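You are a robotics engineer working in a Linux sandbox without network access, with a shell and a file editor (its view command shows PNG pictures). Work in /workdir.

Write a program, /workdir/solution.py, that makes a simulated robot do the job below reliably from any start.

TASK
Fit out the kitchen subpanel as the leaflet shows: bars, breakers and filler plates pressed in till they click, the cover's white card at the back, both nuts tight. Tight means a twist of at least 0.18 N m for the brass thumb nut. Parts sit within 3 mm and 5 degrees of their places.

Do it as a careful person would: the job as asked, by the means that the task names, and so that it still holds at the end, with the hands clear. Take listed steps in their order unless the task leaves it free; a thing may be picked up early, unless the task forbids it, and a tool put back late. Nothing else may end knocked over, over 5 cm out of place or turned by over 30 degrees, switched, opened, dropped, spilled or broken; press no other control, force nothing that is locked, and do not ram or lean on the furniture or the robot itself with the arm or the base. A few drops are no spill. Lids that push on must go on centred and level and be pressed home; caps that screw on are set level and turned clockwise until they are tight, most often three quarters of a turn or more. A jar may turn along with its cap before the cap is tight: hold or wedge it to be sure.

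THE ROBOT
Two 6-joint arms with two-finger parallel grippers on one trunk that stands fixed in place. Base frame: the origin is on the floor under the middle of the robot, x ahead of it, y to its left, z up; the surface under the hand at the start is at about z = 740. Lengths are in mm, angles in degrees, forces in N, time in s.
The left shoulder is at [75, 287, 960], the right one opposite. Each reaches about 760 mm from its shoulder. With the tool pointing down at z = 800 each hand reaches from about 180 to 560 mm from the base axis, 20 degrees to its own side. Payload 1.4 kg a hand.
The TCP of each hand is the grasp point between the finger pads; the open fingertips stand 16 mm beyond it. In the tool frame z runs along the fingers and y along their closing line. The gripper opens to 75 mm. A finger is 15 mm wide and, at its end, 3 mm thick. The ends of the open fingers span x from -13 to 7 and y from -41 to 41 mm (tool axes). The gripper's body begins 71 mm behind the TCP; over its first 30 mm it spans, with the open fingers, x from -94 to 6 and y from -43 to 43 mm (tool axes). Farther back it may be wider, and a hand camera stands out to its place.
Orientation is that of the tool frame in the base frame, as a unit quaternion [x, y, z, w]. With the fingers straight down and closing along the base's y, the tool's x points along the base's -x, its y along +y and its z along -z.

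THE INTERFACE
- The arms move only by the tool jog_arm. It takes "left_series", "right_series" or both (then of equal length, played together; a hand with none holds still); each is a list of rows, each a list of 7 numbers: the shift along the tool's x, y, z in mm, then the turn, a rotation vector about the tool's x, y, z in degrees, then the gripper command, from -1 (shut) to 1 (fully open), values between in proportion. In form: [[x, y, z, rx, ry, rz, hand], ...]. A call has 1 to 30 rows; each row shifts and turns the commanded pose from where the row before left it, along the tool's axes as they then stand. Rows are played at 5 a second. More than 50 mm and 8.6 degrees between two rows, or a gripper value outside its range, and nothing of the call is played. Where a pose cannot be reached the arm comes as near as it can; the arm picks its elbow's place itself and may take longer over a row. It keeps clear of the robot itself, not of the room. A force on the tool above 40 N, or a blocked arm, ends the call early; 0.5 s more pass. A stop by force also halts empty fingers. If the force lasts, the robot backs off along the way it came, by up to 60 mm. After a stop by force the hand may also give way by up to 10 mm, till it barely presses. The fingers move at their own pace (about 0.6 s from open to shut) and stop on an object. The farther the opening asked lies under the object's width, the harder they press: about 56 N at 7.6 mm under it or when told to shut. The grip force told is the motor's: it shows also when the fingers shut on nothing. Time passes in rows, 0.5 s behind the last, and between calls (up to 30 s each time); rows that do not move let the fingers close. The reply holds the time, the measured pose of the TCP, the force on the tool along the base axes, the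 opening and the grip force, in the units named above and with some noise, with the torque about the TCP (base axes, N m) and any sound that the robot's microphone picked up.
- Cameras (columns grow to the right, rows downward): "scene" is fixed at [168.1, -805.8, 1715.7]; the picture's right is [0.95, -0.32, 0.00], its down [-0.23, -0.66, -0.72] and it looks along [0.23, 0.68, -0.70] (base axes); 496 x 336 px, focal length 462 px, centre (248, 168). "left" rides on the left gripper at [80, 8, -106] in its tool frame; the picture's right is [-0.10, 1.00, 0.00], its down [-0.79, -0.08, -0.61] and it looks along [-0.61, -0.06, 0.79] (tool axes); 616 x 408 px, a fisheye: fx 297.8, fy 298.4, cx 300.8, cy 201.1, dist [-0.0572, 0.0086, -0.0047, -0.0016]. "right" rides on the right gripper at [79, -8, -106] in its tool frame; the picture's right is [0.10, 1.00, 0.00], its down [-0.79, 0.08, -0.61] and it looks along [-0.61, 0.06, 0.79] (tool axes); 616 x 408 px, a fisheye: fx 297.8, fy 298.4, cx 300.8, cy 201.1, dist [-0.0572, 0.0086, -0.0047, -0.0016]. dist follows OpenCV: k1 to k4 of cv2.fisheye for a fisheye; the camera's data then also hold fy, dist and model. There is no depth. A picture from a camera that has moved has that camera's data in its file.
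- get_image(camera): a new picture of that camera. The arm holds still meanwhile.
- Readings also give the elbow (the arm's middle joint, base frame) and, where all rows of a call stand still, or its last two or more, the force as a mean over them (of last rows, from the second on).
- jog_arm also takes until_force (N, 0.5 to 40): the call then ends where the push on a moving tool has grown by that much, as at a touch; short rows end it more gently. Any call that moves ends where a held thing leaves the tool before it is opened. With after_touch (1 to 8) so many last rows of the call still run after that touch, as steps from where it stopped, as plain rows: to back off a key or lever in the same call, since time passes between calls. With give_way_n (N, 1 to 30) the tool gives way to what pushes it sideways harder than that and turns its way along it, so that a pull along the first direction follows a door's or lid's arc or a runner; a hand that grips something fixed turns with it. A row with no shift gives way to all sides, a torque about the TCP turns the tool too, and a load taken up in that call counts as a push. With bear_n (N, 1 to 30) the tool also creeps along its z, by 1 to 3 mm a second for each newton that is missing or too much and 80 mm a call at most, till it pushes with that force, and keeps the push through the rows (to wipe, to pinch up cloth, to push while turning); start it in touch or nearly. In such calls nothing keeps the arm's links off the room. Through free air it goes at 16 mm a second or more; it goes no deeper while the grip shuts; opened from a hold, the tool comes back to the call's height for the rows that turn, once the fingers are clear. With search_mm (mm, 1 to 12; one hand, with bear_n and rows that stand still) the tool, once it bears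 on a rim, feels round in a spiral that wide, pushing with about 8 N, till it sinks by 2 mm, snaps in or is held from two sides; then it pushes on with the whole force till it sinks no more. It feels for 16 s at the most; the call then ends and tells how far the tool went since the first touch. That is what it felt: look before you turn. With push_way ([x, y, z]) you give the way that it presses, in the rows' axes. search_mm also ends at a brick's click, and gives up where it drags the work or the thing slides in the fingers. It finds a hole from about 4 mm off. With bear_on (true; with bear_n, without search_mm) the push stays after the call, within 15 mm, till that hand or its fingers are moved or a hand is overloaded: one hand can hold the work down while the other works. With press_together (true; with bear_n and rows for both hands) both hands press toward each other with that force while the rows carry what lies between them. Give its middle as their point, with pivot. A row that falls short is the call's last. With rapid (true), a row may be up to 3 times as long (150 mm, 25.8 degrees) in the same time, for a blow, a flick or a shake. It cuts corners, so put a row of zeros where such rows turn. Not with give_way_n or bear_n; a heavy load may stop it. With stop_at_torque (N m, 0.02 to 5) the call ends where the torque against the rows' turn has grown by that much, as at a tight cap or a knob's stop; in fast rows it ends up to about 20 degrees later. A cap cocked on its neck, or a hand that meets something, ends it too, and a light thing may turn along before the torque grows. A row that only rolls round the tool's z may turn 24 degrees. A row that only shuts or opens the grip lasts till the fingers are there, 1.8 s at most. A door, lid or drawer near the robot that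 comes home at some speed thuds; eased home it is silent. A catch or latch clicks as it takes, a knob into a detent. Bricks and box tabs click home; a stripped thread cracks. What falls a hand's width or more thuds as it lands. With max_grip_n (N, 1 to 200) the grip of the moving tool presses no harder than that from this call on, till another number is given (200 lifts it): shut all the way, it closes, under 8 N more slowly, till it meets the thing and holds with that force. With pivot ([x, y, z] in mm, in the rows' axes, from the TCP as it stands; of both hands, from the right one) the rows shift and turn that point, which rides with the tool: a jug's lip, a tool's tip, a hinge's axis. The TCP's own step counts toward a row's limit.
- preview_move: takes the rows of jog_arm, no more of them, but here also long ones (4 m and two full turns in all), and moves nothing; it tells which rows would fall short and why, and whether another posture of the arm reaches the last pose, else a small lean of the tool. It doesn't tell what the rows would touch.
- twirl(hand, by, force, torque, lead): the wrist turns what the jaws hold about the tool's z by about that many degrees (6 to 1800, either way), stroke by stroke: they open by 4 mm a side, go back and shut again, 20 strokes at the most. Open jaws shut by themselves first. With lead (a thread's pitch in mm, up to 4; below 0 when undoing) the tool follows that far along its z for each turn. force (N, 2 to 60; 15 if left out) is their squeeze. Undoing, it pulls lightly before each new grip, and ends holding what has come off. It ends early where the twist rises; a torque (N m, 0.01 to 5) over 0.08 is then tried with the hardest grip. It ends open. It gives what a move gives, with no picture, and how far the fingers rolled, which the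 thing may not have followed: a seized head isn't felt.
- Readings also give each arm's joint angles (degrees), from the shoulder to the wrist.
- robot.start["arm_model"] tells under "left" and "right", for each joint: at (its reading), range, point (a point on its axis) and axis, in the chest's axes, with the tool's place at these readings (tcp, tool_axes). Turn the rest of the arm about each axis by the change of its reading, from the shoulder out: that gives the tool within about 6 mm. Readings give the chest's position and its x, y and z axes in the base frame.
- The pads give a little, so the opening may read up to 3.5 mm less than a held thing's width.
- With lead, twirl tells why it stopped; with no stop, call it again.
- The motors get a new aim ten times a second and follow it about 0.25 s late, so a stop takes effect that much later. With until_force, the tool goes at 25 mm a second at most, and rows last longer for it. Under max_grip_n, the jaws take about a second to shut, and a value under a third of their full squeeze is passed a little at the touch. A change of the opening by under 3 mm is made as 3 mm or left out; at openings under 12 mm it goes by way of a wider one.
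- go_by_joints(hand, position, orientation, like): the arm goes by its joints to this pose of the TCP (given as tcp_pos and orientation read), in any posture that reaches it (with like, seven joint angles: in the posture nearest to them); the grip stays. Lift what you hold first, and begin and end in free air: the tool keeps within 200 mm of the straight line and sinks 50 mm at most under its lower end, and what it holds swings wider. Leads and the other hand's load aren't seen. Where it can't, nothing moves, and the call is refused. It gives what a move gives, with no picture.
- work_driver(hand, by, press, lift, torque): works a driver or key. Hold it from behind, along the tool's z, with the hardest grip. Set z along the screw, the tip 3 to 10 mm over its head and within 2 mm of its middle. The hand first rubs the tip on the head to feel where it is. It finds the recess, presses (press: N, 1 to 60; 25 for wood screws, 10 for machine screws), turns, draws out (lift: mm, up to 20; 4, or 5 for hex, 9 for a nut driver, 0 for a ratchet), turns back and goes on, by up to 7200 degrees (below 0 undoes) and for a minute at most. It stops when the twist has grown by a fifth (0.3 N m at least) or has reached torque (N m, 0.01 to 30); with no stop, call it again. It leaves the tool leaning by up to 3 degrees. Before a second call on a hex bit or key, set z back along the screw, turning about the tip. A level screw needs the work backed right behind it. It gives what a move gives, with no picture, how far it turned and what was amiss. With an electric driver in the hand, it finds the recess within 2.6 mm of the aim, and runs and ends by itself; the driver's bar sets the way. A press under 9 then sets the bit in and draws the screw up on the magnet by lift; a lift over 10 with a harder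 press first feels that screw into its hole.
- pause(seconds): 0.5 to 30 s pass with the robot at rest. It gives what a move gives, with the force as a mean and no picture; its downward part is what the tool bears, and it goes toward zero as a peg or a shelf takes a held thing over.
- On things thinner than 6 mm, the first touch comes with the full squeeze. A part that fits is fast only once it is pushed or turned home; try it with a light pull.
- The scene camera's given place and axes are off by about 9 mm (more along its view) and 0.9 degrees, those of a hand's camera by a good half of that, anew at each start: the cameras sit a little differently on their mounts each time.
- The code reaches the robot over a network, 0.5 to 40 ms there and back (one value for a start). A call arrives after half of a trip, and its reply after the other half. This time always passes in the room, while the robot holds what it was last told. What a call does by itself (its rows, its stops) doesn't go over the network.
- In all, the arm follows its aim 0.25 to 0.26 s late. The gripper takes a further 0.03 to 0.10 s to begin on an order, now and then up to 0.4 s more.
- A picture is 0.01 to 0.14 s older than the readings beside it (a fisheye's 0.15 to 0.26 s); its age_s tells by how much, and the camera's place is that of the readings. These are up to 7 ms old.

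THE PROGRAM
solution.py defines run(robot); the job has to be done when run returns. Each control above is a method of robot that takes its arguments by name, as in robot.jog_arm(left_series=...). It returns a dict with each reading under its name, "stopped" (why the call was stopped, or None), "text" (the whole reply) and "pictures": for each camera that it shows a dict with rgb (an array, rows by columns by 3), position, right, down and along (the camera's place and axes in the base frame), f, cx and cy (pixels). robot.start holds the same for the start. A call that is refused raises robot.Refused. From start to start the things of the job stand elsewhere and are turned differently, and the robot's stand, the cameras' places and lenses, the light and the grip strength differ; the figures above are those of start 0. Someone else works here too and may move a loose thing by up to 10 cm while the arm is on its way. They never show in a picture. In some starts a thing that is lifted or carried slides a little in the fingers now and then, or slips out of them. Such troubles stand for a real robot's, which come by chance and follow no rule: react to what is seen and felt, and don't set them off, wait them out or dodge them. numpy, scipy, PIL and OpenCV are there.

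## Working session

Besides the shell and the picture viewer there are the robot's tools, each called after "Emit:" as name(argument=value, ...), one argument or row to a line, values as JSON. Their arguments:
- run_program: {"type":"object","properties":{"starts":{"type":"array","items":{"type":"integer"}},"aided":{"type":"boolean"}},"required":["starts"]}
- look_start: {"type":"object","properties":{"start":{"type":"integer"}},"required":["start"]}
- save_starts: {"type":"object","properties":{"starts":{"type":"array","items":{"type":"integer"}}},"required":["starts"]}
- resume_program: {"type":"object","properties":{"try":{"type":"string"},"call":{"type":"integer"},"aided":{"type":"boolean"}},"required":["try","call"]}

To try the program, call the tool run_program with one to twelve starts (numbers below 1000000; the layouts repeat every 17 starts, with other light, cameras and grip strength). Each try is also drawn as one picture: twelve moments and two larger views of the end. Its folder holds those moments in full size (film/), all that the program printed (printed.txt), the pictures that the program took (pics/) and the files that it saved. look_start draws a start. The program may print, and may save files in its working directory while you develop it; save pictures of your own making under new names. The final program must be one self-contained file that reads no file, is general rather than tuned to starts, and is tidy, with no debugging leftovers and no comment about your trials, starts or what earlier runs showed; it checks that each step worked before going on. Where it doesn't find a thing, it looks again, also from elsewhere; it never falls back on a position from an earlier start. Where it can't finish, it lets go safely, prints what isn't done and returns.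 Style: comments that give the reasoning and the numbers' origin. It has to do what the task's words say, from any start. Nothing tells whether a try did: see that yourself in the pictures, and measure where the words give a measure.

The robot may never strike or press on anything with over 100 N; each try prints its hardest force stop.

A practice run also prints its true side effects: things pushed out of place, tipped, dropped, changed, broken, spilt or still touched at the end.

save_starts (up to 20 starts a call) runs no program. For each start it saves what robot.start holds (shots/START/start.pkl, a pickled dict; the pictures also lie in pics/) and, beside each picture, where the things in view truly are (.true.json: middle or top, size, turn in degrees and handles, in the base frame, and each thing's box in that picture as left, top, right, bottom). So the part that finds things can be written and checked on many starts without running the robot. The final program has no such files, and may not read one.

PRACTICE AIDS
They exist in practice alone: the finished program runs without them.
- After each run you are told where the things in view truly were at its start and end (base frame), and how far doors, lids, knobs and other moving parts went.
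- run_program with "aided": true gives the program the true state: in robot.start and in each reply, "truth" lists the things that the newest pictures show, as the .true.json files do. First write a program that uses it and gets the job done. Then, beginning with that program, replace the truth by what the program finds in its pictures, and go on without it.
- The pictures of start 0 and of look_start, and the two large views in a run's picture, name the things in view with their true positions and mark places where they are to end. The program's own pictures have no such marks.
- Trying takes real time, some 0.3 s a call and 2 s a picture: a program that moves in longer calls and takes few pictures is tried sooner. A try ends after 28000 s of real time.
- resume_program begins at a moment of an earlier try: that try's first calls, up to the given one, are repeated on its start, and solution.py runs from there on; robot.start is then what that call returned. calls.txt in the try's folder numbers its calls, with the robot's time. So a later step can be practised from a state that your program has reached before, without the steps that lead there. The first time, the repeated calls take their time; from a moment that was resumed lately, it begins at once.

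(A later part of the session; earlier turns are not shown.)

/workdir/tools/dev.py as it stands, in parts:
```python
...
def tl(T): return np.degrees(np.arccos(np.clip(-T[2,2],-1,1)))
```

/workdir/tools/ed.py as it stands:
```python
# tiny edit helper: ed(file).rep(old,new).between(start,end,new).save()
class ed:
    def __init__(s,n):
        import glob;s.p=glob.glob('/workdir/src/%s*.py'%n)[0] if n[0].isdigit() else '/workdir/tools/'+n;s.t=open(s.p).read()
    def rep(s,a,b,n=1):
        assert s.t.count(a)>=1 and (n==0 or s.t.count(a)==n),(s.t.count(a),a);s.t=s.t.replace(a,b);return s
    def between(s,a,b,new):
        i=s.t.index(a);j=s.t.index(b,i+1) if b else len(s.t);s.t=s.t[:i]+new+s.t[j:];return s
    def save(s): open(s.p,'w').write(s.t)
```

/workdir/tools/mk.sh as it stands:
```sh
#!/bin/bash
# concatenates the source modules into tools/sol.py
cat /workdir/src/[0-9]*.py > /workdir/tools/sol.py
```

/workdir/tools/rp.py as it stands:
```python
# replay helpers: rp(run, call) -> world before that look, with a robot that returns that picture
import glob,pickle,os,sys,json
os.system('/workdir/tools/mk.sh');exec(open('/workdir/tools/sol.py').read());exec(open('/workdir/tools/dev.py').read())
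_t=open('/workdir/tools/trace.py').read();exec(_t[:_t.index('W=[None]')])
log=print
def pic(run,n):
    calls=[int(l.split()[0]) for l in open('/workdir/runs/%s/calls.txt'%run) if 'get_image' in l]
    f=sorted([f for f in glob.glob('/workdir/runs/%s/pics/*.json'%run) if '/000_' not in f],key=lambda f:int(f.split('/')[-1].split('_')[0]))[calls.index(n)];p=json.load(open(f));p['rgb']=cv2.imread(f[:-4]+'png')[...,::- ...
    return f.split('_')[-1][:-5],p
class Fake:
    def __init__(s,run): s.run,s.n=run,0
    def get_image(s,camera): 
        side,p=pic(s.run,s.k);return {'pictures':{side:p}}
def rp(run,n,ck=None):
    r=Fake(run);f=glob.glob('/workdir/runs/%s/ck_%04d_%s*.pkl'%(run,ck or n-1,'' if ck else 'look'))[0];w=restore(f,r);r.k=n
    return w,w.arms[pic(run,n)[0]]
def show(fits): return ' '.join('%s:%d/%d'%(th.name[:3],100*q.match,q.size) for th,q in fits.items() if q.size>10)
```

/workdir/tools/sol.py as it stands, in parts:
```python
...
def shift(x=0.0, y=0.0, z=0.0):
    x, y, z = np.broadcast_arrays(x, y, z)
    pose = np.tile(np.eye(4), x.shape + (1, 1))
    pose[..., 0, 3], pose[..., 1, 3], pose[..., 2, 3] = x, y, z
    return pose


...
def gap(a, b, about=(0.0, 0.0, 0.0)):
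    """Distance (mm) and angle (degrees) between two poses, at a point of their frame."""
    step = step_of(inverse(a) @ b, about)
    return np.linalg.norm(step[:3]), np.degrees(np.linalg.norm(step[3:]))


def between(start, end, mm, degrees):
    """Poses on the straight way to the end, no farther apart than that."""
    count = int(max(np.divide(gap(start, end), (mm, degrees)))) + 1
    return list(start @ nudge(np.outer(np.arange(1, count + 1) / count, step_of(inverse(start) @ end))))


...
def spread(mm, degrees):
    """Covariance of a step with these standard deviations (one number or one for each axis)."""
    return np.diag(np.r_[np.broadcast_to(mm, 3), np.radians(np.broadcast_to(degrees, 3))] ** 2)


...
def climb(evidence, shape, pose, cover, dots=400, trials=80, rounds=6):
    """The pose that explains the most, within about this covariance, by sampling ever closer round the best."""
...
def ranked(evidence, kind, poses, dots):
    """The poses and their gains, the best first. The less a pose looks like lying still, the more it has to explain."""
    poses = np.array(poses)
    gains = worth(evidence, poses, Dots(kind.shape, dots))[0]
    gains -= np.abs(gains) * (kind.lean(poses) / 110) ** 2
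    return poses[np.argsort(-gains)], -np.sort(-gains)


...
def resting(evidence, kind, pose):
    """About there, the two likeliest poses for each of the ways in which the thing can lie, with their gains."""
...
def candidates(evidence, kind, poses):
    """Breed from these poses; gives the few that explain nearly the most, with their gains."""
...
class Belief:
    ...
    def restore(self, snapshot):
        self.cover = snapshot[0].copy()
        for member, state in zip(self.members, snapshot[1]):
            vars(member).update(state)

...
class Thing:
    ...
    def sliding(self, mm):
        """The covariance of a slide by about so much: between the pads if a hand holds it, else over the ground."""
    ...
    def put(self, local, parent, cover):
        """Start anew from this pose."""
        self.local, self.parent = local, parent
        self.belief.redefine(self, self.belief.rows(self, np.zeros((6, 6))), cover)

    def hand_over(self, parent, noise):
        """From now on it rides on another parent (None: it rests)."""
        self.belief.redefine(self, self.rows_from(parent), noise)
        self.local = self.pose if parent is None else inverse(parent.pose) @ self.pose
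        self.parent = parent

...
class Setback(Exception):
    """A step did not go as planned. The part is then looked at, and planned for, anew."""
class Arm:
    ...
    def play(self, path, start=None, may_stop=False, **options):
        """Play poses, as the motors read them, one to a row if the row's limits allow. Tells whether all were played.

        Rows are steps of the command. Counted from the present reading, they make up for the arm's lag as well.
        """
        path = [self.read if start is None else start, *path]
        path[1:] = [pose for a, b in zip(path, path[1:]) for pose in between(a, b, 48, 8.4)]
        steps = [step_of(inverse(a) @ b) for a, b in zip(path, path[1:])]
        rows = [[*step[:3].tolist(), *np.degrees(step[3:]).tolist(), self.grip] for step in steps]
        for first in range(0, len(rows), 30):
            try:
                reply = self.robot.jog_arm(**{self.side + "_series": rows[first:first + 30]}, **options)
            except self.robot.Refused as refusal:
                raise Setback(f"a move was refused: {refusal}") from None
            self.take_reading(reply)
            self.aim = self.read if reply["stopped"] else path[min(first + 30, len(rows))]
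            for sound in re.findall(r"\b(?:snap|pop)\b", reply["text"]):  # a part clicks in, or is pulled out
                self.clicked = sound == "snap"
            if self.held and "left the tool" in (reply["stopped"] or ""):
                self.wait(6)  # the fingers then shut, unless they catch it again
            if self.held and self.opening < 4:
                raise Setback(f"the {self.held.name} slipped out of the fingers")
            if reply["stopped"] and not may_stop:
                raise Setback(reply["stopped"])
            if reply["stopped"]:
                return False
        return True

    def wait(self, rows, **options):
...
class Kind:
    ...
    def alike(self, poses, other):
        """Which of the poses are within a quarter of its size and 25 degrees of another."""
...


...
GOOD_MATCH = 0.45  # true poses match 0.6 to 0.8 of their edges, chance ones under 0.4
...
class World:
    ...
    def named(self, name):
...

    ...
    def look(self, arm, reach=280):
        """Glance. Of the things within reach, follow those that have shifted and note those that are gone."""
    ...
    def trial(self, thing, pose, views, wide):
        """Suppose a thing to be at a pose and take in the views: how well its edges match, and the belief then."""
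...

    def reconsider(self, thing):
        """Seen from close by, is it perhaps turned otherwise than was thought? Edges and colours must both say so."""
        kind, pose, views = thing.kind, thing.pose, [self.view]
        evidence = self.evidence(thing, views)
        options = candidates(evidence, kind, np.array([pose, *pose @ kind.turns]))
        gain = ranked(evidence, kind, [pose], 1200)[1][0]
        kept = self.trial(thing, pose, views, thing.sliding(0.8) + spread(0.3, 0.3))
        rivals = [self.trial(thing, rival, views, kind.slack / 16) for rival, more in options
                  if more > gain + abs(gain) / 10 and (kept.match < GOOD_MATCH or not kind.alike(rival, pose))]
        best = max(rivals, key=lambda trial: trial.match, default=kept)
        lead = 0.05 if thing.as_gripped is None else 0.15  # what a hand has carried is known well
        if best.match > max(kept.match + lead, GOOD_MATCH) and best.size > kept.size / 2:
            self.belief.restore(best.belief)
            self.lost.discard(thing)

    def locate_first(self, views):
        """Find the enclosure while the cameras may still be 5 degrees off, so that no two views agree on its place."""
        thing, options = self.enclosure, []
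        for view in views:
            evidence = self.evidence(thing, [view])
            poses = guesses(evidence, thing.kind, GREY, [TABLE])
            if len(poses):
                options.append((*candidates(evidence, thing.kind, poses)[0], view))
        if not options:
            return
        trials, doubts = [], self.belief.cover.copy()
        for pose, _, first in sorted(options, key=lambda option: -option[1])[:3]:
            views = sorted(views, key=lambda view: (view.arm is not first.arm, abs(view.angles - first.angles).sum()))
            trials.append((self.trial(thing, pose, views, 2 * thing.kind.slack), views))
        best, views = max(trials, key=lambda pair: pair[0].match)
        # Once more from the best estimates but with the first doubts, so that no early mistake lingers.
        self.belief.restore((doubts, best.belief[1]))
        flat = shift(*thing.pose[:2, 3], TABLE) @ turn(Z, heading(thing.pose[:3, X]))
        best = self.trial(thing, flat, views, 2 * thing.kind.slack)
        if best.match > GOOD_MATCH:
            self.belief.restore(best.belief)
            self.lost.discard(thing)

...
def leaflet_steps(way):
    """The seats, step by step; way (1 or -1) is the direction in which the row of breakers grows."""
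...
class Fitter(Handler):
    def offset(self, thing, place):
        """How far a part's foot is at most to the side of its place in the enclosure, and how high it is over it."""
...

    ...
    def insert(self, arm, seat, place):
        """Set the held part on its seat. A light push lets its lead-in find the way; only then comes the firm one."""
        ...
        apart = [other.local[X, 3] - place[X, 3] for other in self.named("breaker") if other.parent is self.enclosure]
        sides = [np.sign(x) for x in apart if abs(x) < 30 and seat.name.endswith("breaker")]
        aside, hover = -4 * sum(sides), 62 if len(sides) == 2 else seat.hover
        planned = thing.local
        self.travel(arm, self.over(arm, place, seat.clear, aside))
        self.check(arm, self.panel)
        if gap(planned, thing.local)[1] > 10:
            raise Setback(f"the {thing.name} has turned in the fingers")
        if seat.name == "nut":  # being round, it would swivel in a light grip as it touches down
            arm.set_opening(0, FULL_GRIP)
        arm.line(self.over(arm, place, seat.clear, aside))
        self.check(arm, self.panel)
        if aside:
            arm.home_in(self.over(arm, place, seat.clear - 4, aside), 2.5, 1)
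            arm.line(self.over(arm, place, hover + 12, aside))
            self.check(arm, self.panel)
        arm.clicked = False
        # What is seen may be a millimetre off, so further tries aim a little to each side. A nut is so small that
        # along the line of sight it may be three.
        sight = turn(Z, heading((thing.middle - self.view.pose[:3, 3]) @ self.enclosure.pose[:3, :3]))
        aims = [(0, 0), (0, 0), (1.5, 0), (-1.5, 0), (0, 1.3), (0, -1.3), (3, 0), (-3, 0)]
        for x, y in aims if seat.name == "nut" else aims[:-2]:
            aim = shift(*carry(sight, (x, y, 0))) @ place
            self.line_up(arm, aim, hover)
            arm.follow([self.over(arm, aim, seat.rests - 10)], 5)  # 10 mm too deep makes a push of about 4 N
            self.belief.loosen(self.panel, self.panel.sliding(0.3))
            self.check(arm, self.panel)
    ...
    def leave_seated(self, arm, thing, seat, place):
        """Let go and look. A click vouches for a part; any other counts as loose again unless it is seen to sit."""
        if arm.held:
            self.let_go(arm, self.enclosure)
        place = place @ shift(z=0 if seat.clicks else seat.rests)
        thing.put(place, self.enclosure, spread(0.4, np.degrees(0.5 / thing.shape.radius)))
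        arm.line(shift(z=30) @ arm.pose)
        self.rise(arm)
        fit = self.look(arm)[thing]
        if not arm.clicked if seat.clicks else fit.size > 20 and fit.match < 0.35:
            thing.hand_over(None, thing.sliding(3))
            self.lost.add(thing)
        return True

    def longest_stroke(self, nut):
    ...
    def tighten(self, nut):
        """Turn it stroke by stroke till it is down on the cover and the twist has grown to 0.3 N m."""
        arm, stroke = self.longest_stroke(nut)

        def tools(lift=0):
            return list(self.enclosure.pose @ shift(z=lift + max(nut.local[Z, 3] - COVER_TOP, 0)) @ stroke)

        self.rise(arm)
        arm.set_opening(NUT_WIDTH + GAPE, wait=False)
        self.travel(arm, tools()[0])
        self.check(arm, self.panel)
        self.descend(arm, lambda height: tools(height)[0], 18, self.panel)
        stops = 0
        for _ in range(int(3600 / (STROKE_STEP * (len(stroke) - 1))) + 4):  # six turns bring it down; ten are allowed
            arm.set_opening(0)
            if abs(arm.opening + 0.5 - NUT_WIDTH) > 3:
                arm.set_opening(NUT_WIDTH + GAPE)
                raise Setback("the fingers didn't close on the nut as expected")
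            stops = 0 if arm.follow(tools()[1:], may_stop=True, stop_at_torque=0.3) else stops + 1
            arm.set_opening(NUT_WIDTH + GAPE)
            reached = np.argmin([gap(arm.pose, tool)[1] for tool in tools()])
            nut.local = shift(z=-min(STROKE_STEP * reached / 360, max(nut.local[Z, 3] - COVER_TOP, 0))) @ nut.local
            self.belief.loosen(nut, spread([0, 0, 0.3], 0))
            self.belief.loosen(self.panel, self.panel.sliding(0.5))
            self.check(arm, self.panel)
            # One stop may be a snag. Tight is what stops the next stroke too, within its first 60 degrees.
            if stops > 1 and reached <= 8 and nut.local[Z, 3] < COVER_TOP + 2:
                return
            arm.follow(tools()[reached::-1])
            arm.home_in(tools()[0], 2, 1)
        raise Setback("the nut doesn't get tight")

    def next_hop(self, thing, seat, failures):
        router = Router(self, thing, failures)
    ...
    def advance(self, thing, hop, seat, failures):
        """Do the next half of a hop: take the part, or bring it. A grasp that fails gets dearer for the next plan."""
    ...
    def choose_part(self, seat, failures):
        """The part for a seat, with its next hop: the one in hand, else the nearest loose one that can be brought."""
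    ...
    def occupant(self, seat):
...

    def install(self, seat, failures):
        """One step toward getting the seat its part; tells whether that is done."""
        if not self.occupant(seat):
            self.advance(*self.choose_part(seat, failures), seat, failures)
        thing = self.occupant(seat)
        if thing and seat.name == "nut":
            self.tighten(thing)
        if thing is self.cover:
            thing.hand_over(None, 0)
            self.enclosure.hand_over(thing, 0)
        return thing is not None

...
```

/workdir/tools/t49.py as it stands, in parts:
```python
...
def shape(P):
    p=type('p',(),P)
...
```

```bash
cd /workdir; grep -c "" /dev/null; grep -H "doesn't get tight\|didn't close on the nut\|stud is out" runs/0[23]*/log.txt | cut -c1-130; sed -n '/look 39[0-9]/,/look 420/p' runs/033_start83/log.txt | cut -c1-170 | head -24; grep -h SETBACK runs/03[234]*/log.txt | sed 's/.*\] //; s/[0-9]\+/N/g' | sort | uniq -c | sort -rn
```

```text
0
runs/033_start69/log.txt: SETBACK [803 t1188 c258] the nut doesn't get tight
runs/034_start88/log.txt: SETBACK [1039 t1645 c296] the nut doesn't get tight
runs/034_start88/log.txt: SETBACK [1201 t2019 c315] the nut doesn't get tight
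runs/034_start88/log.txt: SETBACK [1350 t2379 c335] the nut doesn't get tight
runs/034_start88/log.txt: SETBACK [1588 t2959 c374] the nut doesn't get tight
runs/034_start88/log.txt: SETBACK [1742 t3324 c394] the nut doesn't get tight
    look 392 l d1.0/0.2  
INSTALL nut [392 t599 c162] 315MB
  plan 0.0s nut [554.  15. 748.] yaw-139 tilt1 left fam11 tilt21>20 skew0 FINAL
  take [392 t599 c163]
    look 395 l d1.1/0.2 enc:75/45 
    look 397 l d1.1/0.3 enc:70/52 
    down [-0.9  0.6  1.  -0.1  0.2 -0.1] [ 1. -1.  0.]
    look 403 l d0.4/0.1 enc:78/47 nut:48/27 hand[-0.3  0.2 -0.1 -0.1 -0.6 -0. ]
  took True w25.5/25.2 [ 1.1  0.1 -0.8 -0.1 -0.8 -0. ]
  plan 0.0s nut [551.  16. 849.] yaw-139 tilt1 left fam-1 tilt20>21 skew0 FINAL
  insert [403 t619 c167] tilt21
    look 405 l d1.1/0.2 nut:66/26 hand[-0.1 -0.1  0.   0.   0.2  0. ] rel[ 2.7 -3.7 54.1 -0.6  0.  -0.8] F[ 2. -1. -1.] TRUE[ 4.2 -0.8 53.7] 24.0/1
    look 408 l d1.5/0.3 nut:67/27 hand[-0.4  0.2 -0.   0.1  0.2 -0. ] rel[ 0.6 -1.5 33.5 -0.6 -0.2  0.7] F[ 0. -0.  0.] TRUE[ 1.2 -1.2 33.7] 25.0/1
    look 410 l d0.5/0.2 nut:74/29 hand[ 0.  -0.3  0.1  0.3  0.8  0. ] rel[-0.4 -0.1 26.6  0.5  0.9  0.3] F[-0. -0. -0.] TRUE[-0.9 -0.5 25.7] 25.0/0
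    look 412 l d0.6/0.1 nut:67/27 hand[ 0.1 -0.1 -0.1 -0.2 -0.8  0. ] rel[-0.   0.2 21.6 -0.  -0.3 -0.1] F[-0. -1. -1.] TRUE[ 0.1 -0.4 21.7] 25.0/0
    look 414 l d0.3/0.1 nut:73/26 hand[-0.2  0.3 -0.1 -0.1  0.1 -0. ] rel[ 0.3 -0.5 18.  -0.4 -0.2 -0.3] F[-0. -0.  0.] TRUE[ 0.1 -0.4 17.7] 25.0/0
    look 416 l d0.3/0.1 nut:62/27 hand[ 0.4 -0.   0.  -0.1 -0.3  0. ] rel[ 0.5 -0.   4.9 -0.1 -0.7 -0.3] F[1. 1. 6.] TRUE[ 0.1 -0.4  4.7] 24.0/0
    look 421 l d1.0/0.3  
  stroke left 28 tilt0 z20.3
    look 423 l d0.4/0.2 enc:66/34 
    look 425 l d0.4/0.1 enc:66/38 
    down [ 0.   0.4 -0.1  0.2 -0.2  0. ] [-0.  0. -1.]
    turned True h5.6 left 0 off [ 0.9 -0.2 -0.6] [ 1.  0. -1.] Tz0.07 24.6
    look 431 l d0.8/0.1  
     27 it doesn't go home
     24 no way to bring a nut to its place
     20 no way to bring a filler to its place
     16 no way to bring a cover to its place
      7 the blue breaker slipped out of the fingers
      6 the nut doesn't get tight
      6 the ground bar slipped out of the fingers
      6 no way to bring a green breaker to its place
      5 the nut slipped out of the fingers
      5 the ground bar isn't where it was
      4 the red breaker slipped out of the fingers
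      3 the nut isn't where it was
      3 the green breaker slipped out of the fingers
      3 stopped in row N (right hand): the held thing left the tool; the commanded pose is now the measured one
      3 stopped in row N (left hand): the held thing left the tool; the commanded pose is now the measured one
      3 no way to fetch the nut
      3 no way to bring a ground bar to its place
      2 the yellow breaker slipped out of the fingers
      1 the neutral bar slipped out of the fingers
      1 the neutral bar isn't where it was
      1 the hand didn't get down
      1 the fingers closed to N mm on the neutral bar, not N
      1 the filler slipped out of the fingers
      1 the filler isn't where it was
      1 the enclosure isn't where it was
      1 the cover slipped out of the fingers
      1 stopped in row N (right hand): the arm was blocked (arm near the robot's body); the commanded pose is now the measured one
      1 no way to bring a neutral bar to its place
      1 no way to bring a blue breaker to its place
```

```bash
cd /workdir; grep -n "doesn't get tight" runs/033_start69/log.txt; awk 'NR>=395 && NR<=520' runs/033_start69/log.txt | grep -v "^    look" | cut -c1-150 | head -70
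```

```text
485: SETBACK [803 t1188 c258] the nut doesn't get tight
    turned True h3.2 left 175 off [-4.8  1.   1.4] [1. 1. 1.] Tz-0.06 25.2
      ! 657  right hand out of reach, approached as far as the arm can: row 2 (row 2: the arm would meet the robot's body; short by 1.0 mm and 8.0 deg
    turned True h3.1 left 163 off [-4.3  0.7  0.3] [-0. -2. -0.] Tz0.00 24.7
      ! 662  right hand out of reach, approached as far as the arm can: row 2 (row 2: the arm would meet the robot's body; short by 1.0 mm and 5.0 deg
    turned True h3.3 left 165 off [-3.6 -0.   0.6] [-1. -0.  0.] Tz0.04 24.8
      ! 668  right hand out of reach, approached as far as the arm can: row 1 (row 1: the arm would meet the robot's body; short by 1.0 mm and 5.0 deg
    turned True h3.2 left 159 off [-4.9 -0.3  0.5] [ 0. -2.  0.] Tz0.05 25.2
      ! 673  right hand out of reach, approached as far as the arm can: row 2 (row 2: the arm would meet the robot's body; short by 1.0 mm and 7.0 deg
    turned True h3.4 left 164 off [-3.8  0.3  0.4] [ 0. -3.  0.] Tz0.05 25.2
      ! 679  right hand out of reach, approached as far as the arm can: row 2 (row 2: the arm would meet the robot's body; short by 1.0 mm and 3.0 deg
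    turned True h3.4 left 162 off [-4.9 -0.5  0.3] [-3. -5.  2.] Tz0.03 25.0
      ! 682 stopped in row 1 (right hand): the arm was blocked (arm near the robot's body); the commanded pose is now the measured one right hand out 
 SETBACK [682 t1077 c243] stopped in row 1 (right hand): the arm was blocked (arm near the robot's body); the commanded pose is now the measured one
  stroke right 28 tilt10 z23.6
      ! 690  right hand out of reach, approached as far as the arm can: row 1 (row 1: the arm would meet the robot's body; short by 4.0 mm and 0.0 deg
      ! 691  right hand out of reach, approached as far as the arm can: row 1 (row 1: the arm would meet the robot's body; short by 3.0 mm and 0.0 deg
    down [ 0.8  0.7 -3.1  0.1 -0.   0.2] [-0.  0.  0.]
      ! 693  right hand out of reach, approached as far as the arm can: row 1 (row 1: the arm would meet the robot's body; short by 3.0 mm and 7.0 deg
    turned True h3.4 left 158 off [-3.9 -0.2  2.7] [-0. -1. -0.] Tz0.02 24.7
      ! 698  right hand out of reach, approached as far as the arm can: row 1 (row 1: the arm would meet the robot's body; short by 2.0 mm and 7.0 deg
    turned True h3.6 left 158 off [-3.6 -0.4  0.9] [ 0.  0. -0.] Tz-0.01 24.7
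      ! 703  right hand out of reach, approached as far as the arm can: row 1 (row 1: the arm would meet the robot's body; short by 1.0 mm and 6.0 deg
    turned True h3.7 left 158 off [-4.  -0.   0.9] [ 0.  0. -0.] Tz0.02 24.7
      ! 708  right hand out of reach, approached as far as the arm can: row 1 (row 1: the arm would meet the robot's body; short by 2.0 mm and 6.0 deg
    turned True h3.8 left 159 off [-3.8 -0.3  0.3] [ 0. -1.  0.] Tz0.02 24.7
      ! 713  right hand out of reach, approached as far as the arm can: row 1 (row 1: the arm would meet the robot's body; short by 1.0 mm and 5.0 deg
    turned True h3.6 left 160 off [-4.  -0.2  0.1] [ 0. -0. -0.] Tz0.05 24.7
      ! 718  right hand out of reach, approached as far as the arm can: row 1 (row 1: the arm would meet the robot's body; short by 1.0 mm and 4.0 deg
    turned True h3.7 left 161 off [-5.   0.1 -0.8] [ 1. -1. -0.] Tz0.07 24.5
      ! 723  right hand out of reach, approached as far as the arm can: row 2 (row 2: the arm would meet the robot's body; short by 1.0 mm and 7.0 deg
    turned True h3.7 left 164 off [-4.8  0.  -0.2] [ 1. -0.  0.] Tz0.04 24.7
      ! 729 stopped in row 4 (right hand): the torque grew by the amount asked; the commanded pose is now the measured one 
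    turned False h3.5 left 170 off [-4.7  0.5 -0.5] [ 0.  1. -0.] Tz-0.03 25.2
      ! 735  right hand out of reach, approached as far as the arm can: row 2 (row 2: the arm would meet the robot's body; short by 1.0 mm and 4.0 deg
    turned True h3.3 left 157 off [-5.7 -0.2  0.2] [-0. -0.  1.] Tz0.03 24.8
      ! 740  right hand out of reach, approached as far as the arm can: row 1 (row 1: the arm would meet the robot's body; short by 1.0 mm and 5.0 deg
    turned True h3.5 left 159 off [-3.9 -0.1  0.5] [ 0. -1. -0.] Tz0.04 25.0
      ! 745  right hand out of reach, approached as far as the arm can: row 1 (row 1: the arm would meet the robot's body; short by 2.0 mm and 6.0 deg
    turned True h3.6 left 158 off [-3.5  0.   0.1] [ 1. -0.  1.] Tz0.02 24.8
      ! 750 stopped in row 4 (right hand): the torque grew by the amount asked; the commanded pose is now the measured one 
    turned False h3.6 left 175 off [-3.1  0.1 -0.1] [0. 1. 0.] Tz-0.04 24.8
      ! 753  right hand out of reach, approached as far as the arm can: row 2 (row 2: the arm would meet the robot's body; short by 1.0 mm and 7.0 deg
      ! 754  right hand out of reach, approached as far as the arm can: row 1 (row 1: the arm would meet the robot's body; short by 1.0 mm and 6.0 deg
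      ! 756  right hand out of reach, approached as far as the arm can: row 2 (row 2: the arm would meet the robot's body; short by 1.0 mm and 5.0 deg
    turned True h3.1 left 171 off [-2.9  0.1  0.9] [2. 4. 0.] Tz-0.08 24.7
      ! 761  right hand out of reach, approached as far as the arm can: row 2 (row 2: the arm would meet the robot's body; short by 0.0 mm and 4.0 deg
    turned True h3.0 left 158 off [-4.1 -0.1  0.6] [-1. -1.  1.] Tz0.07 25.2
      ! 766  right hand out of reach, approached as far as the arm can: row 1 (row 1: the arm would meet the robot's body; short by 1.0 mm and 4.0 deg
    turned True h3.3 left 160 off [-3.7 -0.5  0.2] [ 0. -0.  0.] Tz0.03 25.2
      ! 772  right hand out of reach, approached as far as the arm can: row 2 (row 2: the arm would meet the robot's body; short by 0.0 mm and 5.0 deg
    turned True h3.5 left 166 off [-4.7  0.1  0.3] [-2. -3.  2.] Tz0.05 25.2
      ! 778  right hand out of reach, approached as far as the arm can: row 1 (row 1: the arm would meet the robot's body; short by 1.0 mm and 4.0 deg
    turned True h3.3 left 160 off [-5.  -0.5  0.3] [-0. -2. -0.] Tz0.07 25.0
      ! 783  right hand out of reach, approached as far as the arm can: row 2 (row 2: the arm would meet the robot's body; short by 0.0 mm and 8.0 deg
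    turned True h3.3 left 162 off [-4.3  0.1  0.4] [-0. -2.  0.] Tz0.04 24.8
      ! 789  right hand out of reach, approached as far as the arm can: row 2 (row 2: the arm would meet the robot's body; short by 1.0 mm and 7.0 deg
    turned True h3.5 left 163 off [-4.4 -0.4  0.2] [1. 0. 0.] Tz0.03 24.5
      ! 794  right hand out of reach, approached as far as the arm can: row 2 (row 2: the arm would meet the robot's body; short by 0.0 mm and 3.0 deg
    turned True h3.6 left 161 off [-4.6  0.1  0.4] [-1. -1. -0.] Tz0.01 24.8
      ! 800  right hand out of reach, approached as far as the arm can: row 1 (row 1: the arm would meet the robot's body; short by 2.0 mm and 6.0 deg
    turned True h3.5 left 159 off [-4.5 -0.8  0.1] [-1. -1.  0.] Tz-0.02 25.0
 SETBACK [803 t1188 c258] the nut doesn't get tight
  stroke left 28 tilt0 z20.3
    down [ 0.9 -0.7 -0.2 -0.1  0.  -0.1] [ 0. -1.  0.]
    turned True h3.2 left 0 off [ 0.3 -1.5 -1.1] [ 1. -4. -0.] Tz0.09 24.5
    turned True h3.1 left 1 off [-2.7 -2.8 -0.4] [-0. -2.  1.] Tz0.03 24.8
    turned True h2.8 left 1 off [-2.3 -2.6 -0.7] [ 0. -3.  1.] Tz0.05 25.2
    turned True h2.4 left 1 off [-2.7 -2.9 -0.5] [-0. -2. -0.] Tz0.03 25.0
    turned True h1.8 left 1 off [-3.1 -3.2 -0.1] [ 0. -5.  0.] Tz0.07 24.5
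    turned True h1.4 left 1 off [-3.3 -3.2 -1.4] [-1.  0.  0.] Tz0.08 24.8
```

```bash
cd /workdir/tools; python3 - <<'E'
import sys
sys.path.insert(0,'/workdir/tools')
from ed import ed
e=ed('70')
e.between('    def reconsider(self, thing):','    def locate_first','''    def reconsider(self, thing):
        """Seen from close by, is it perhaps turned otherwise than was thought? Edges and colours must both say so."""
        kind, pose, views = thing.kind, thing.pose, [self.view]
        evidence = self.evidence(thing, views)
        kept = self.trial(thing, pose, views, thing.sliding(0.8) + spread(0.3, 0.3))
        lead = 0.05 if thing.as_gripped is None else 0.15  # what a hand has carried is known well
        if kind.round:  # its edges match about as well any way up, so what its colours gain is added
            gain = ranked(evidence, kind, [climb(evidence, kind.shape, pose, spread(1.5, 3))], 1200)[1][0]
            options = [(rival, more / gain - 1) for rival, more in resting(evidence, kind, pose)
                       if more > gain > 0 and not kind.alike(rival, pose)]
            needed = max(kept.match + 2 * lead, GOOD_MATCH)
        else:
            gain = ranked(evidence, kind, [pose], 1200)[1][0]
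            options = [(rival, 0) for rival, more in candidates(evidence, kind, np.array([pose, *pose @ kind.turns]))
                       if more > gain + abs(gain) / 10 and (kept.match < GOOD_MATCH or not kind.alike(rival, pose))]
            needed = max(kept.match + lead, GOOD_MATCH)
        rivals = [(self.trial(thing, rival, views, kind.slack / 16), bonus) for rival, bonus in options]
        best, bonus = max(rivals, key=lambda pair: pair[0].match + pair[1], default=(kept, 0))
        if best.match + bonus > needed and best.size > kept.size / 2 and best.match > 0.3:
            self.belief.restore(best.belief)
            self.lost.discard(thing)

''')
e.save()
e=ed('90')
e.rep('''            thing.hand_over(None, thing.sliding(3))
            self.lost.add(thing)
        return True
''','''            self.unseat(thing)
        return True

    def unseat(self, thing):
        thing.hand_over(None, thing.sliding(3))
        self.lost.add(thing)

    def reseat_nuts(self):
        """A nut that is found upright on a stud may have taken the thread, so it must not be pulled."""
        for nut, seat in itertools.product(self.named("nut"), leaflet_steps(1)[3]):
            if nut.parent is None and nut not in self.lost and nut.pose[Z, Z] > 0.9 and not self.occupant(seat):
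                aside, height = self.offset(nut, seat.pose)
                if aside < 6 and height < seat.rests + 3:
                    nut.put(seat.pose @ shift(z=np.clip(height, 0, seat.rests)), self.enclosure, spread(1, 2))
''')
e.rep('''        """Turn it stroke by stroke till it is down on the cover and the twist has grown to 0.3 N m."""''','''        """Turn it by strokes till it is down on the cover and the twist is 0.3 N m; tells whether that came about."""''')
e.rep('''                raise Setback("the fingers didn't close on the nut as expected")
''','''                return False
''')
e.rep('''COVER_TOP + 2:
                return
''','''COVER_TOP + 2:
                return True
''')
e.rep('''        raise Setback("the nut doesn't get tight")

''','''        return False

''')
e.rep('''        if not self.occupant(seat):
            self.advance(*self.choose_part(seat, failures), seat, failures)
        thing = self.occupant(seat)
        if thing and seat.name == "nut":
            self.tighten(thing)
''','''        if seat.name == "nut":
            self.reseat_nuts()
        if not self.occupant(seat):
            self.advance(*self.choose_part(seat, failures), seat, failures)
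        thing = self.occupant(seat)
        if thing and seat.name == "nut" and not self.tighten(thing):
            failures["twist"] += 1
            if failures["twist"] % 2 == 0:  # it may be upside down on its stud, or beside it
                self.unseat(thing)
            raise Setback("the nut doesn't get tight")
''')
e.save()
E
grep -n "tighten\|near_things" trace.py dev.py; ./mk.sh; awk 'length>120' sol.py; cat > t81.py <<'E'
exec(open('rp.py').read())
for name,n,held in (('033_start74',385,0),('033_start74',523,0),('033_start74',824,0),('034_start88',656,0),('034_start88',822,0),('034_start88',863,0),('034_start88',665,1),('033_start83',403,1),('034_start89',714,0),('034_start92',552,0),('034_start92',739,0),('033_start72',871,0),('034_start88',603,0),('034_start88',637,0)):
    w,arm=rp(name,n);w.look(arm);th=arm.held if held else min([t for t in w.named('nut') if t.parent is None],key=lambda t:np.linalg.norm(t.middle-arm.pose[:3,3]))
    p=th.pose;t0=time.process_time();w.reconsider(th);print(name,n,held,'%.0f -> %.0f'%(180-tl(p),180-tl(th.pose)),np.round(gap(p,th.pose,th.shape.middle)),th in w.lost,th.as_gripped is None,'%.1fs'%(time.process_time()-t0))
E
python3 t81.py
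```

```text
033_start74 385 0 54 -> 177 [  2. 155.] False True 1.1s
033_start74 523 0 0 -> 0 [0. 0.] False False 0.8s
033_start74 824 0 1 -> 177 [  4. 176.] False True 0.6s
034_start88 656 0 43 -> 56 [  5. 109.] False True 0.4s
034_start88 822 0 2 -> 179 [  3. 180.] False False 0.6s
034_start88 863 0 2 -> 2 [0. 0.] False False 0.6s
034_start88 665 1 52 -> 2 [  3. 139.] False False 0.5s
033_start83 403 1 1 -> 1 [0. 0.] False False 0.6s
034_start89 714 0 2 -> 2 [0. 0.] False True 0.4s
034_start92 552 0 91 -> 91 [0. 0.] False True 0.5s
034_start92 739 0 2 -> 2 [0. 0.] False True 0.4s
033_start72 871 0 84 -> 84 [0. 0.] False True 0.5s
034_start88 603 0 52 -> 52 [0. 0.] False True 0.4s
034_start88 637 0 53 -> 53 [0. 0.] False False 0.4s
```

```bash
cd /workdir; cp -r src src_bak9; for s in 92 85; do echo == $s; grep -v "^    look\|^    down\|turned \|^    follow\|^  took\|^  insert\|^  take" runs/034_start$s/log.txt | sed -n '15,70p' | cut -c1-150; done
```

```text
== 92
   choose True filler [ 499. -165.  755.] yaw-89 tilt10
   choose True nut [ 563. -142.  758.] yaw-38 tilt0
   choose True nut [643.  82. 753.] yaw164 tilt90
 surveyed [30 t57 c67] [] [(array([ 0.1,  1.1, -0.4,  2.3,  1. , -1.7]), array([-0.2, -0.8])), (array([ 0.7,  0.5, -0.5, -1.7, -1.2,  0.9]), array([-0
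INSTALL neutral bar [30 t57 c70] 315MB
  plan 0.3s neutral bar [579. -14. 763.] yaw95 tilt5 left fam0 tilt45>50 skew0 [401. 442. 740.] up1.0
  plan 0.1s neutral bar [564.  -4. 860.] yaw91 tilt2 left fam-1 tilt45>48 skew0 [453. 429. 740.] up1.0
  set_down [43 t106 c74]
  lies neutral bar [456. 429. 754.] yaw176 tilt0 [-2.9 -0.6  0.1 -0.   0.1  0.1]
  plan 0.0s neutral bar [456. 429. 754.] yaw176 tilt0 left fam0 tilt10>10 skew0 FINAL
  plan 0.0s neutral bar [454. 427. 859.] yaw176 tilt0 left fam-1 tilt9>10 skew0 FINAL
      ! 75  heard: snap
    press 24 moved [-0.4  0.1 -1.2] [-1. -1. -0.] True
INSTALL ground bar [79 t155 c81] 315MB
  plan 1.4s ground bar [645. -90. 757.] yaw-114 tilt75 right fam2 tilt49>50 skew18 [512. 104. 748.] up0.0
  plan 0.3s ground bar [644. -89. 853.] yaw-128 tilt82 None
  plan 0.4s ground bar [644. -89. 853.] yaw-128 tilt82 None
  PUT BACK [89 t173 c98]
 SETBACK [96 t198 c98] no way to bring a ground bar to its place
 RECOVER [96 t198 c98] ['ground bar']
  plan 1.9s ground bar [651. -86. 749.] yaw-130 tilt87 right fam2 tilt43>40 skew30 [357. 126. 748.] up0.0
 SETBACK [106 t217 c103] the ground bar isn't where it was
 RECOVER [106 t217 c103] ['ground bar']
  plan 1.4s ground bar [651. -86. 750.] yaw-130 tilt85 right fam2 tilt50>50 skew3 [349. 137. 748.] up0.0
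 SETBACK [117 t237 c108] the ground bar isn't where it was
 RECOVER [117 t237 c108] ['ground bar']
  plan 1.8s ground bar [650. -86. 750.] yaw-130 tilt83 right fam2 tilt49>50 skew0 [353. 219. 748.] up0.0
 SETBACK [128 t258 c112] the ground bar isn't where it was
FAILED INSTALL ground bar
 RECOVER [128 t258 c112] ['ground bar']
INSTALL ground bar [135 t272 c114] 404MB
  plan 1.6s ground bar [650. -87. 751.] yaw-130 tilt83 right fam2 tilt49>50 skew0 [346. 129. 748.] up0.0
  plan 1.0s ground bar [636. -92. 854.] yaw-130 tilt82 None
  plan 1.9s ground bar [636. -92. 854.] yaw-130 tilt82 None
  PUT BACK [145 t287 c134]
 SETBACK [152 t314 c134] no way to bring a ground bar to its place
 RECOVER [152 t314 c134] ['ground bar']
  plan 1.1s ground bar [656. -84. 749.] yaw-132 tilt87 right fam2 tilt43>40 skew10 [506.  89. 748.] up0.0
    reconsider False ground bar [640. -90. 854.] yaw-137 tilt97 by 11/12
  plan 0.5s ground bar [640. -90. 854.] yaw-137 tilt97 right fam-1 tilt42>55 skew0 [346. 129. 748.] up0.0
  set_down [168 t339 c139]
  lies ground bar [348. 143. 748.] yaw170 tilt90 [-0.3  0.  -0.8  0.1 -1.8 -0. ]
  plan 0.4s ground bar [348. 143. 748.] yaw170 tilt90 left fam2 tilt10>10 skew0 [407. 440. 748.] up0.0
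  plan 0.3s ground bar [349. 143. 853.] yaw170 tilt90 left fam-1 tilt9>10 skew0 [398. 447. 748.] up0.0
  set_down [192 t376 c145]
  lies ground bar [384. 453. 748.] yaw-116 tilt90 [ 1.2 -0.   0.2 -0.1 -0.1  0.2]
  plan 0.1s ground bar [384. 453. 748.] yaw-116 tilt90 left fam4 tilt50>40 skew0 [372. 429. 740.] up1.0
  plan 0.1s ground bar [384. 453. 856.] yaw-116 tilt90 left fam-1 tilt50>40 skew0 [371. 429. 740.] up1.0
  set_down [212 t404 c149]
  lies ground bar [372. 428. 754.] yaw20 tilt0 [ 0.7 -1.1  0.1  0.1  0.1  0.6]
  plan 0.0s ground bar [372. 428. 754.] yaw20 tilt0 left fam0 tilt10>10 skew0 FINAL
  plan 0.0s ground bar [372. 427. 861.] yaw20 tilt1 left fam-1 tilt9>10 skew0 FINAL
    press 10 moved [-0.5 -0.2 -0.3] [ 0. -0.  1.] False
      ! 246  heard: snap
    press 24 moved [ 0.1  0.1 -1.1] [-3.  1. -1.] True
INSTALL black breaker [250 t462 c155] 404MB
== 85
   choose False filler ?
   choose False filler ?
   choose True filler [878. -38. 751.] yaw3 tilt9
   choose False filler ?
   choose False filler ?
   choose False filler ?
   choose True filler [ 493. -203.  756.] yaw-91 tilt9
   choose True nut [ 567. -245.  757.] yaw-50 tilt0
   choose True nut [674.  33. 748.] yaw-160 tilt0
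 surveyed [30 t57 c74] [] [(array([ 0.3,  0.6,  0.6,  3.7,  1.1, -3.6]), array([-0.3, -0.7])), (array([ 0.9,  0.5, -0.1, -1.5, -1.7, -1.1]), array([ 0
  plan 5.4s nut [674.  33. 748.] yaw-160 tilt0 left fam7 tilt52>50 skew9 [422. 110. 748.] up1.0
FETCH [42 t107 c84] nut [668.  37. 848.] yaw-164 tilt5
  plan 0.0s nut [668.  37. 848.] yaw-164 tilt5 left fam-1 tilt50>52 skew0 FINAL
  set_down [42 t107 c85]
  lies nut [620.  17. 748.] yaw177 tilt0 [ 0.   3.1  0.1 -0.1 -0.1  1.5]
FETCH [53 t122 c87] nut [620.  17. 748.] yaw177 tilt0
 RECOVER [53 t122 c87] ['nut']
INSTALL neutral bar [59 t132 c91] 362MB
  plan 0.4s neutral bar [ 577. -103.  763.] yaw89 tilt0 right fam0 tilt50>50 skew0 [ 584. -152.  748.] up1.0
  plan 0.3s neutral bar [ 566. -104.  853.] yaw89 tilt1 None
  PUT BACK [71 t156 c96]
 SETBACK [77 t166 c96] no way to bring a neutral bar to its place
 RECOVER [77 t166 c96] ['neutral bar']
  plan 1.0s neutral bar [ 579. -101.  764.] yaw89 tilt1 left fam1 tilt39>10 skew43 FINAL
 SETBACK [94 t201 c100] the fingers closed to 0 mm on the neutral bar, not 12
  plan 0.9s neutral bar [ 580. -101.  763.] yaw89 tilt0 left fam1 tilt39>10 skew43 FINAL
    reconsider False neutral bar [ 592. -102.  772.] yaw-98 tilt7 by 15/173
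  plan 0.1s neutral bar [ 592. -102.  772.] yaw-98 tilt7 right fam0 tilt43>50 skew0 [442. 184. 748.] up1.0
 SETBACK [103 t220 c105] the neutral bar isn't where it was
 RECOVER [103 t220 c105] ['neutral bar']
   choose False neutral bar [ 589. -103.  772.] yaw-99 tilt7
   choose False neutral bar [ 589. -103.  772.] yaw-99 tilt7
   choose False neutral bar [ 589. -103.  772.] yaw-99 tilt7
   choose True neutral bar [ 596. -103.  762.] yaw86 tilt0
  plan 1.2s neutral bar [ 596. -103.  762.] yaw86 tilt0 right fam1 tilt25>20 skew12 [404.  -0. 740.] up1.0
  plan 0.1s neutral bar [ 580. -110.  852.] yaw86 tilt10 right fam-1 tilt24>22 skew0 [377. 136. 741.] up1.0
  set_down [121 t253 c113]
  lies neutral bar [380. 141. 756.] yaw75 tilt0 [ 5.9 -1.3  0.  -0.3 -0.1 -1.9]
  plan 0.0s neutral bar [380. 141. 756.] yaw75 tilt0 left fam0 tilt10>10 skew0 FINAL
  plan 0.2s neutral bar [377. 142. 872.] yaw76 tilt5 left fam-1 tilt10>15 skew0 [435. 195. 747.] up1.0
  set_down [145 t288 c117]
  lies neutral bar [433. 195. 761.] yaw-90 tilt0 [ 0.2 -2.8 -0.1  0.  -0.1  1. ]
  plan 0.0s neutral bar [433. 195. 761.] yaw-90 tilt0 left fam0 tilt0>0 skew0 FINAL
  plan 0.0s neutral bar [430. 195. 860.] yaw-91 tilt1 left fam-1 tilt1>0 skew0 FINAL
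      ! 177  heard: snap
    press 24 moved [ 0.2  0.1 -1.1] [-4.  1.  1.] True
INSTALL ground bar [181 t342 c123] 417MB
  plan 0.2s ground bar [ 615. -210.  763.] yaw89 tilt0 right fam4 tilt30>30 skew0 [372.   8. 740.] up1.0
  plan 0.1s ground bar [ 610. -211.  854.] yaw89 tilt3 right fam-1 tilt29>32 skew0 [398.   5. 740.] up1.0
  set_down [191 t358 c125]
  lies ground bar [399.   5. 754.] yaw164 tilt0 [-0.6  0.1 -0.   0.1 -0.1  0.3]
  plan 0.0s ground bar [399.   5. 754.] yaw164 tilt0 left fam4 tilt10>10 skew0 FINAL
  plan 0.0s ground bar [398.   6. 854.] yaw164 tilt2 left fam-1 tilt10>11 skew0 FINAL
      ! 247  heard: snap
    press 24 moved [-0.5 -0.2 -1.3] [-1.  1. -2.] True
INSTALL black breaker [251 t438 c140] 417MB
```

```bash
cd /workdir; for s in 87 96 97 89 91 90 95; do echo == $s $(tail -1 runs/034_start$s/log.txt | cut -c1-30); grep -n "SETBACK\|FAILED" runs/034_start$s/log.txt | cut -c1-110; done
```

```text
== 87 END [942 t1582 c294] [(array([
66: SETBACK [144 t267 c120] it doesn't go home
138: SETBACK [268 t428 c149] it doesn't go home
150: SETBACK [287 t457 c153] the ground bar isn't where it was
== 96 END [967 t1641 c269] [(array([
391: SETBACK [671 t1178 c215] the filler slipped out of the fingers
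478: SETBACK [822 t1417 c244] it doesn't go home
530: SETBACK [914 t1567 c260] it doesn't go home
== 97 END [817 t1464 c231] [(array([
46: SETBACK [70 t153 c77] the ground bar slipped out of the fingers
419: SETBACK [720 t1317 c214] it doesn't go home
== 89 END [968 t1661 c284] [(array([
== 91 END [664 t1210 c214] [(array([
301: SETBACK [478 t836 c177] the nut slipped out of the fingers
311: SETBACK [490 t857 c181] the nut isn't where it was
== 90 END [844 t1409 c267] [(array([
== 95 END [692 t1208 c201] [(array([
```

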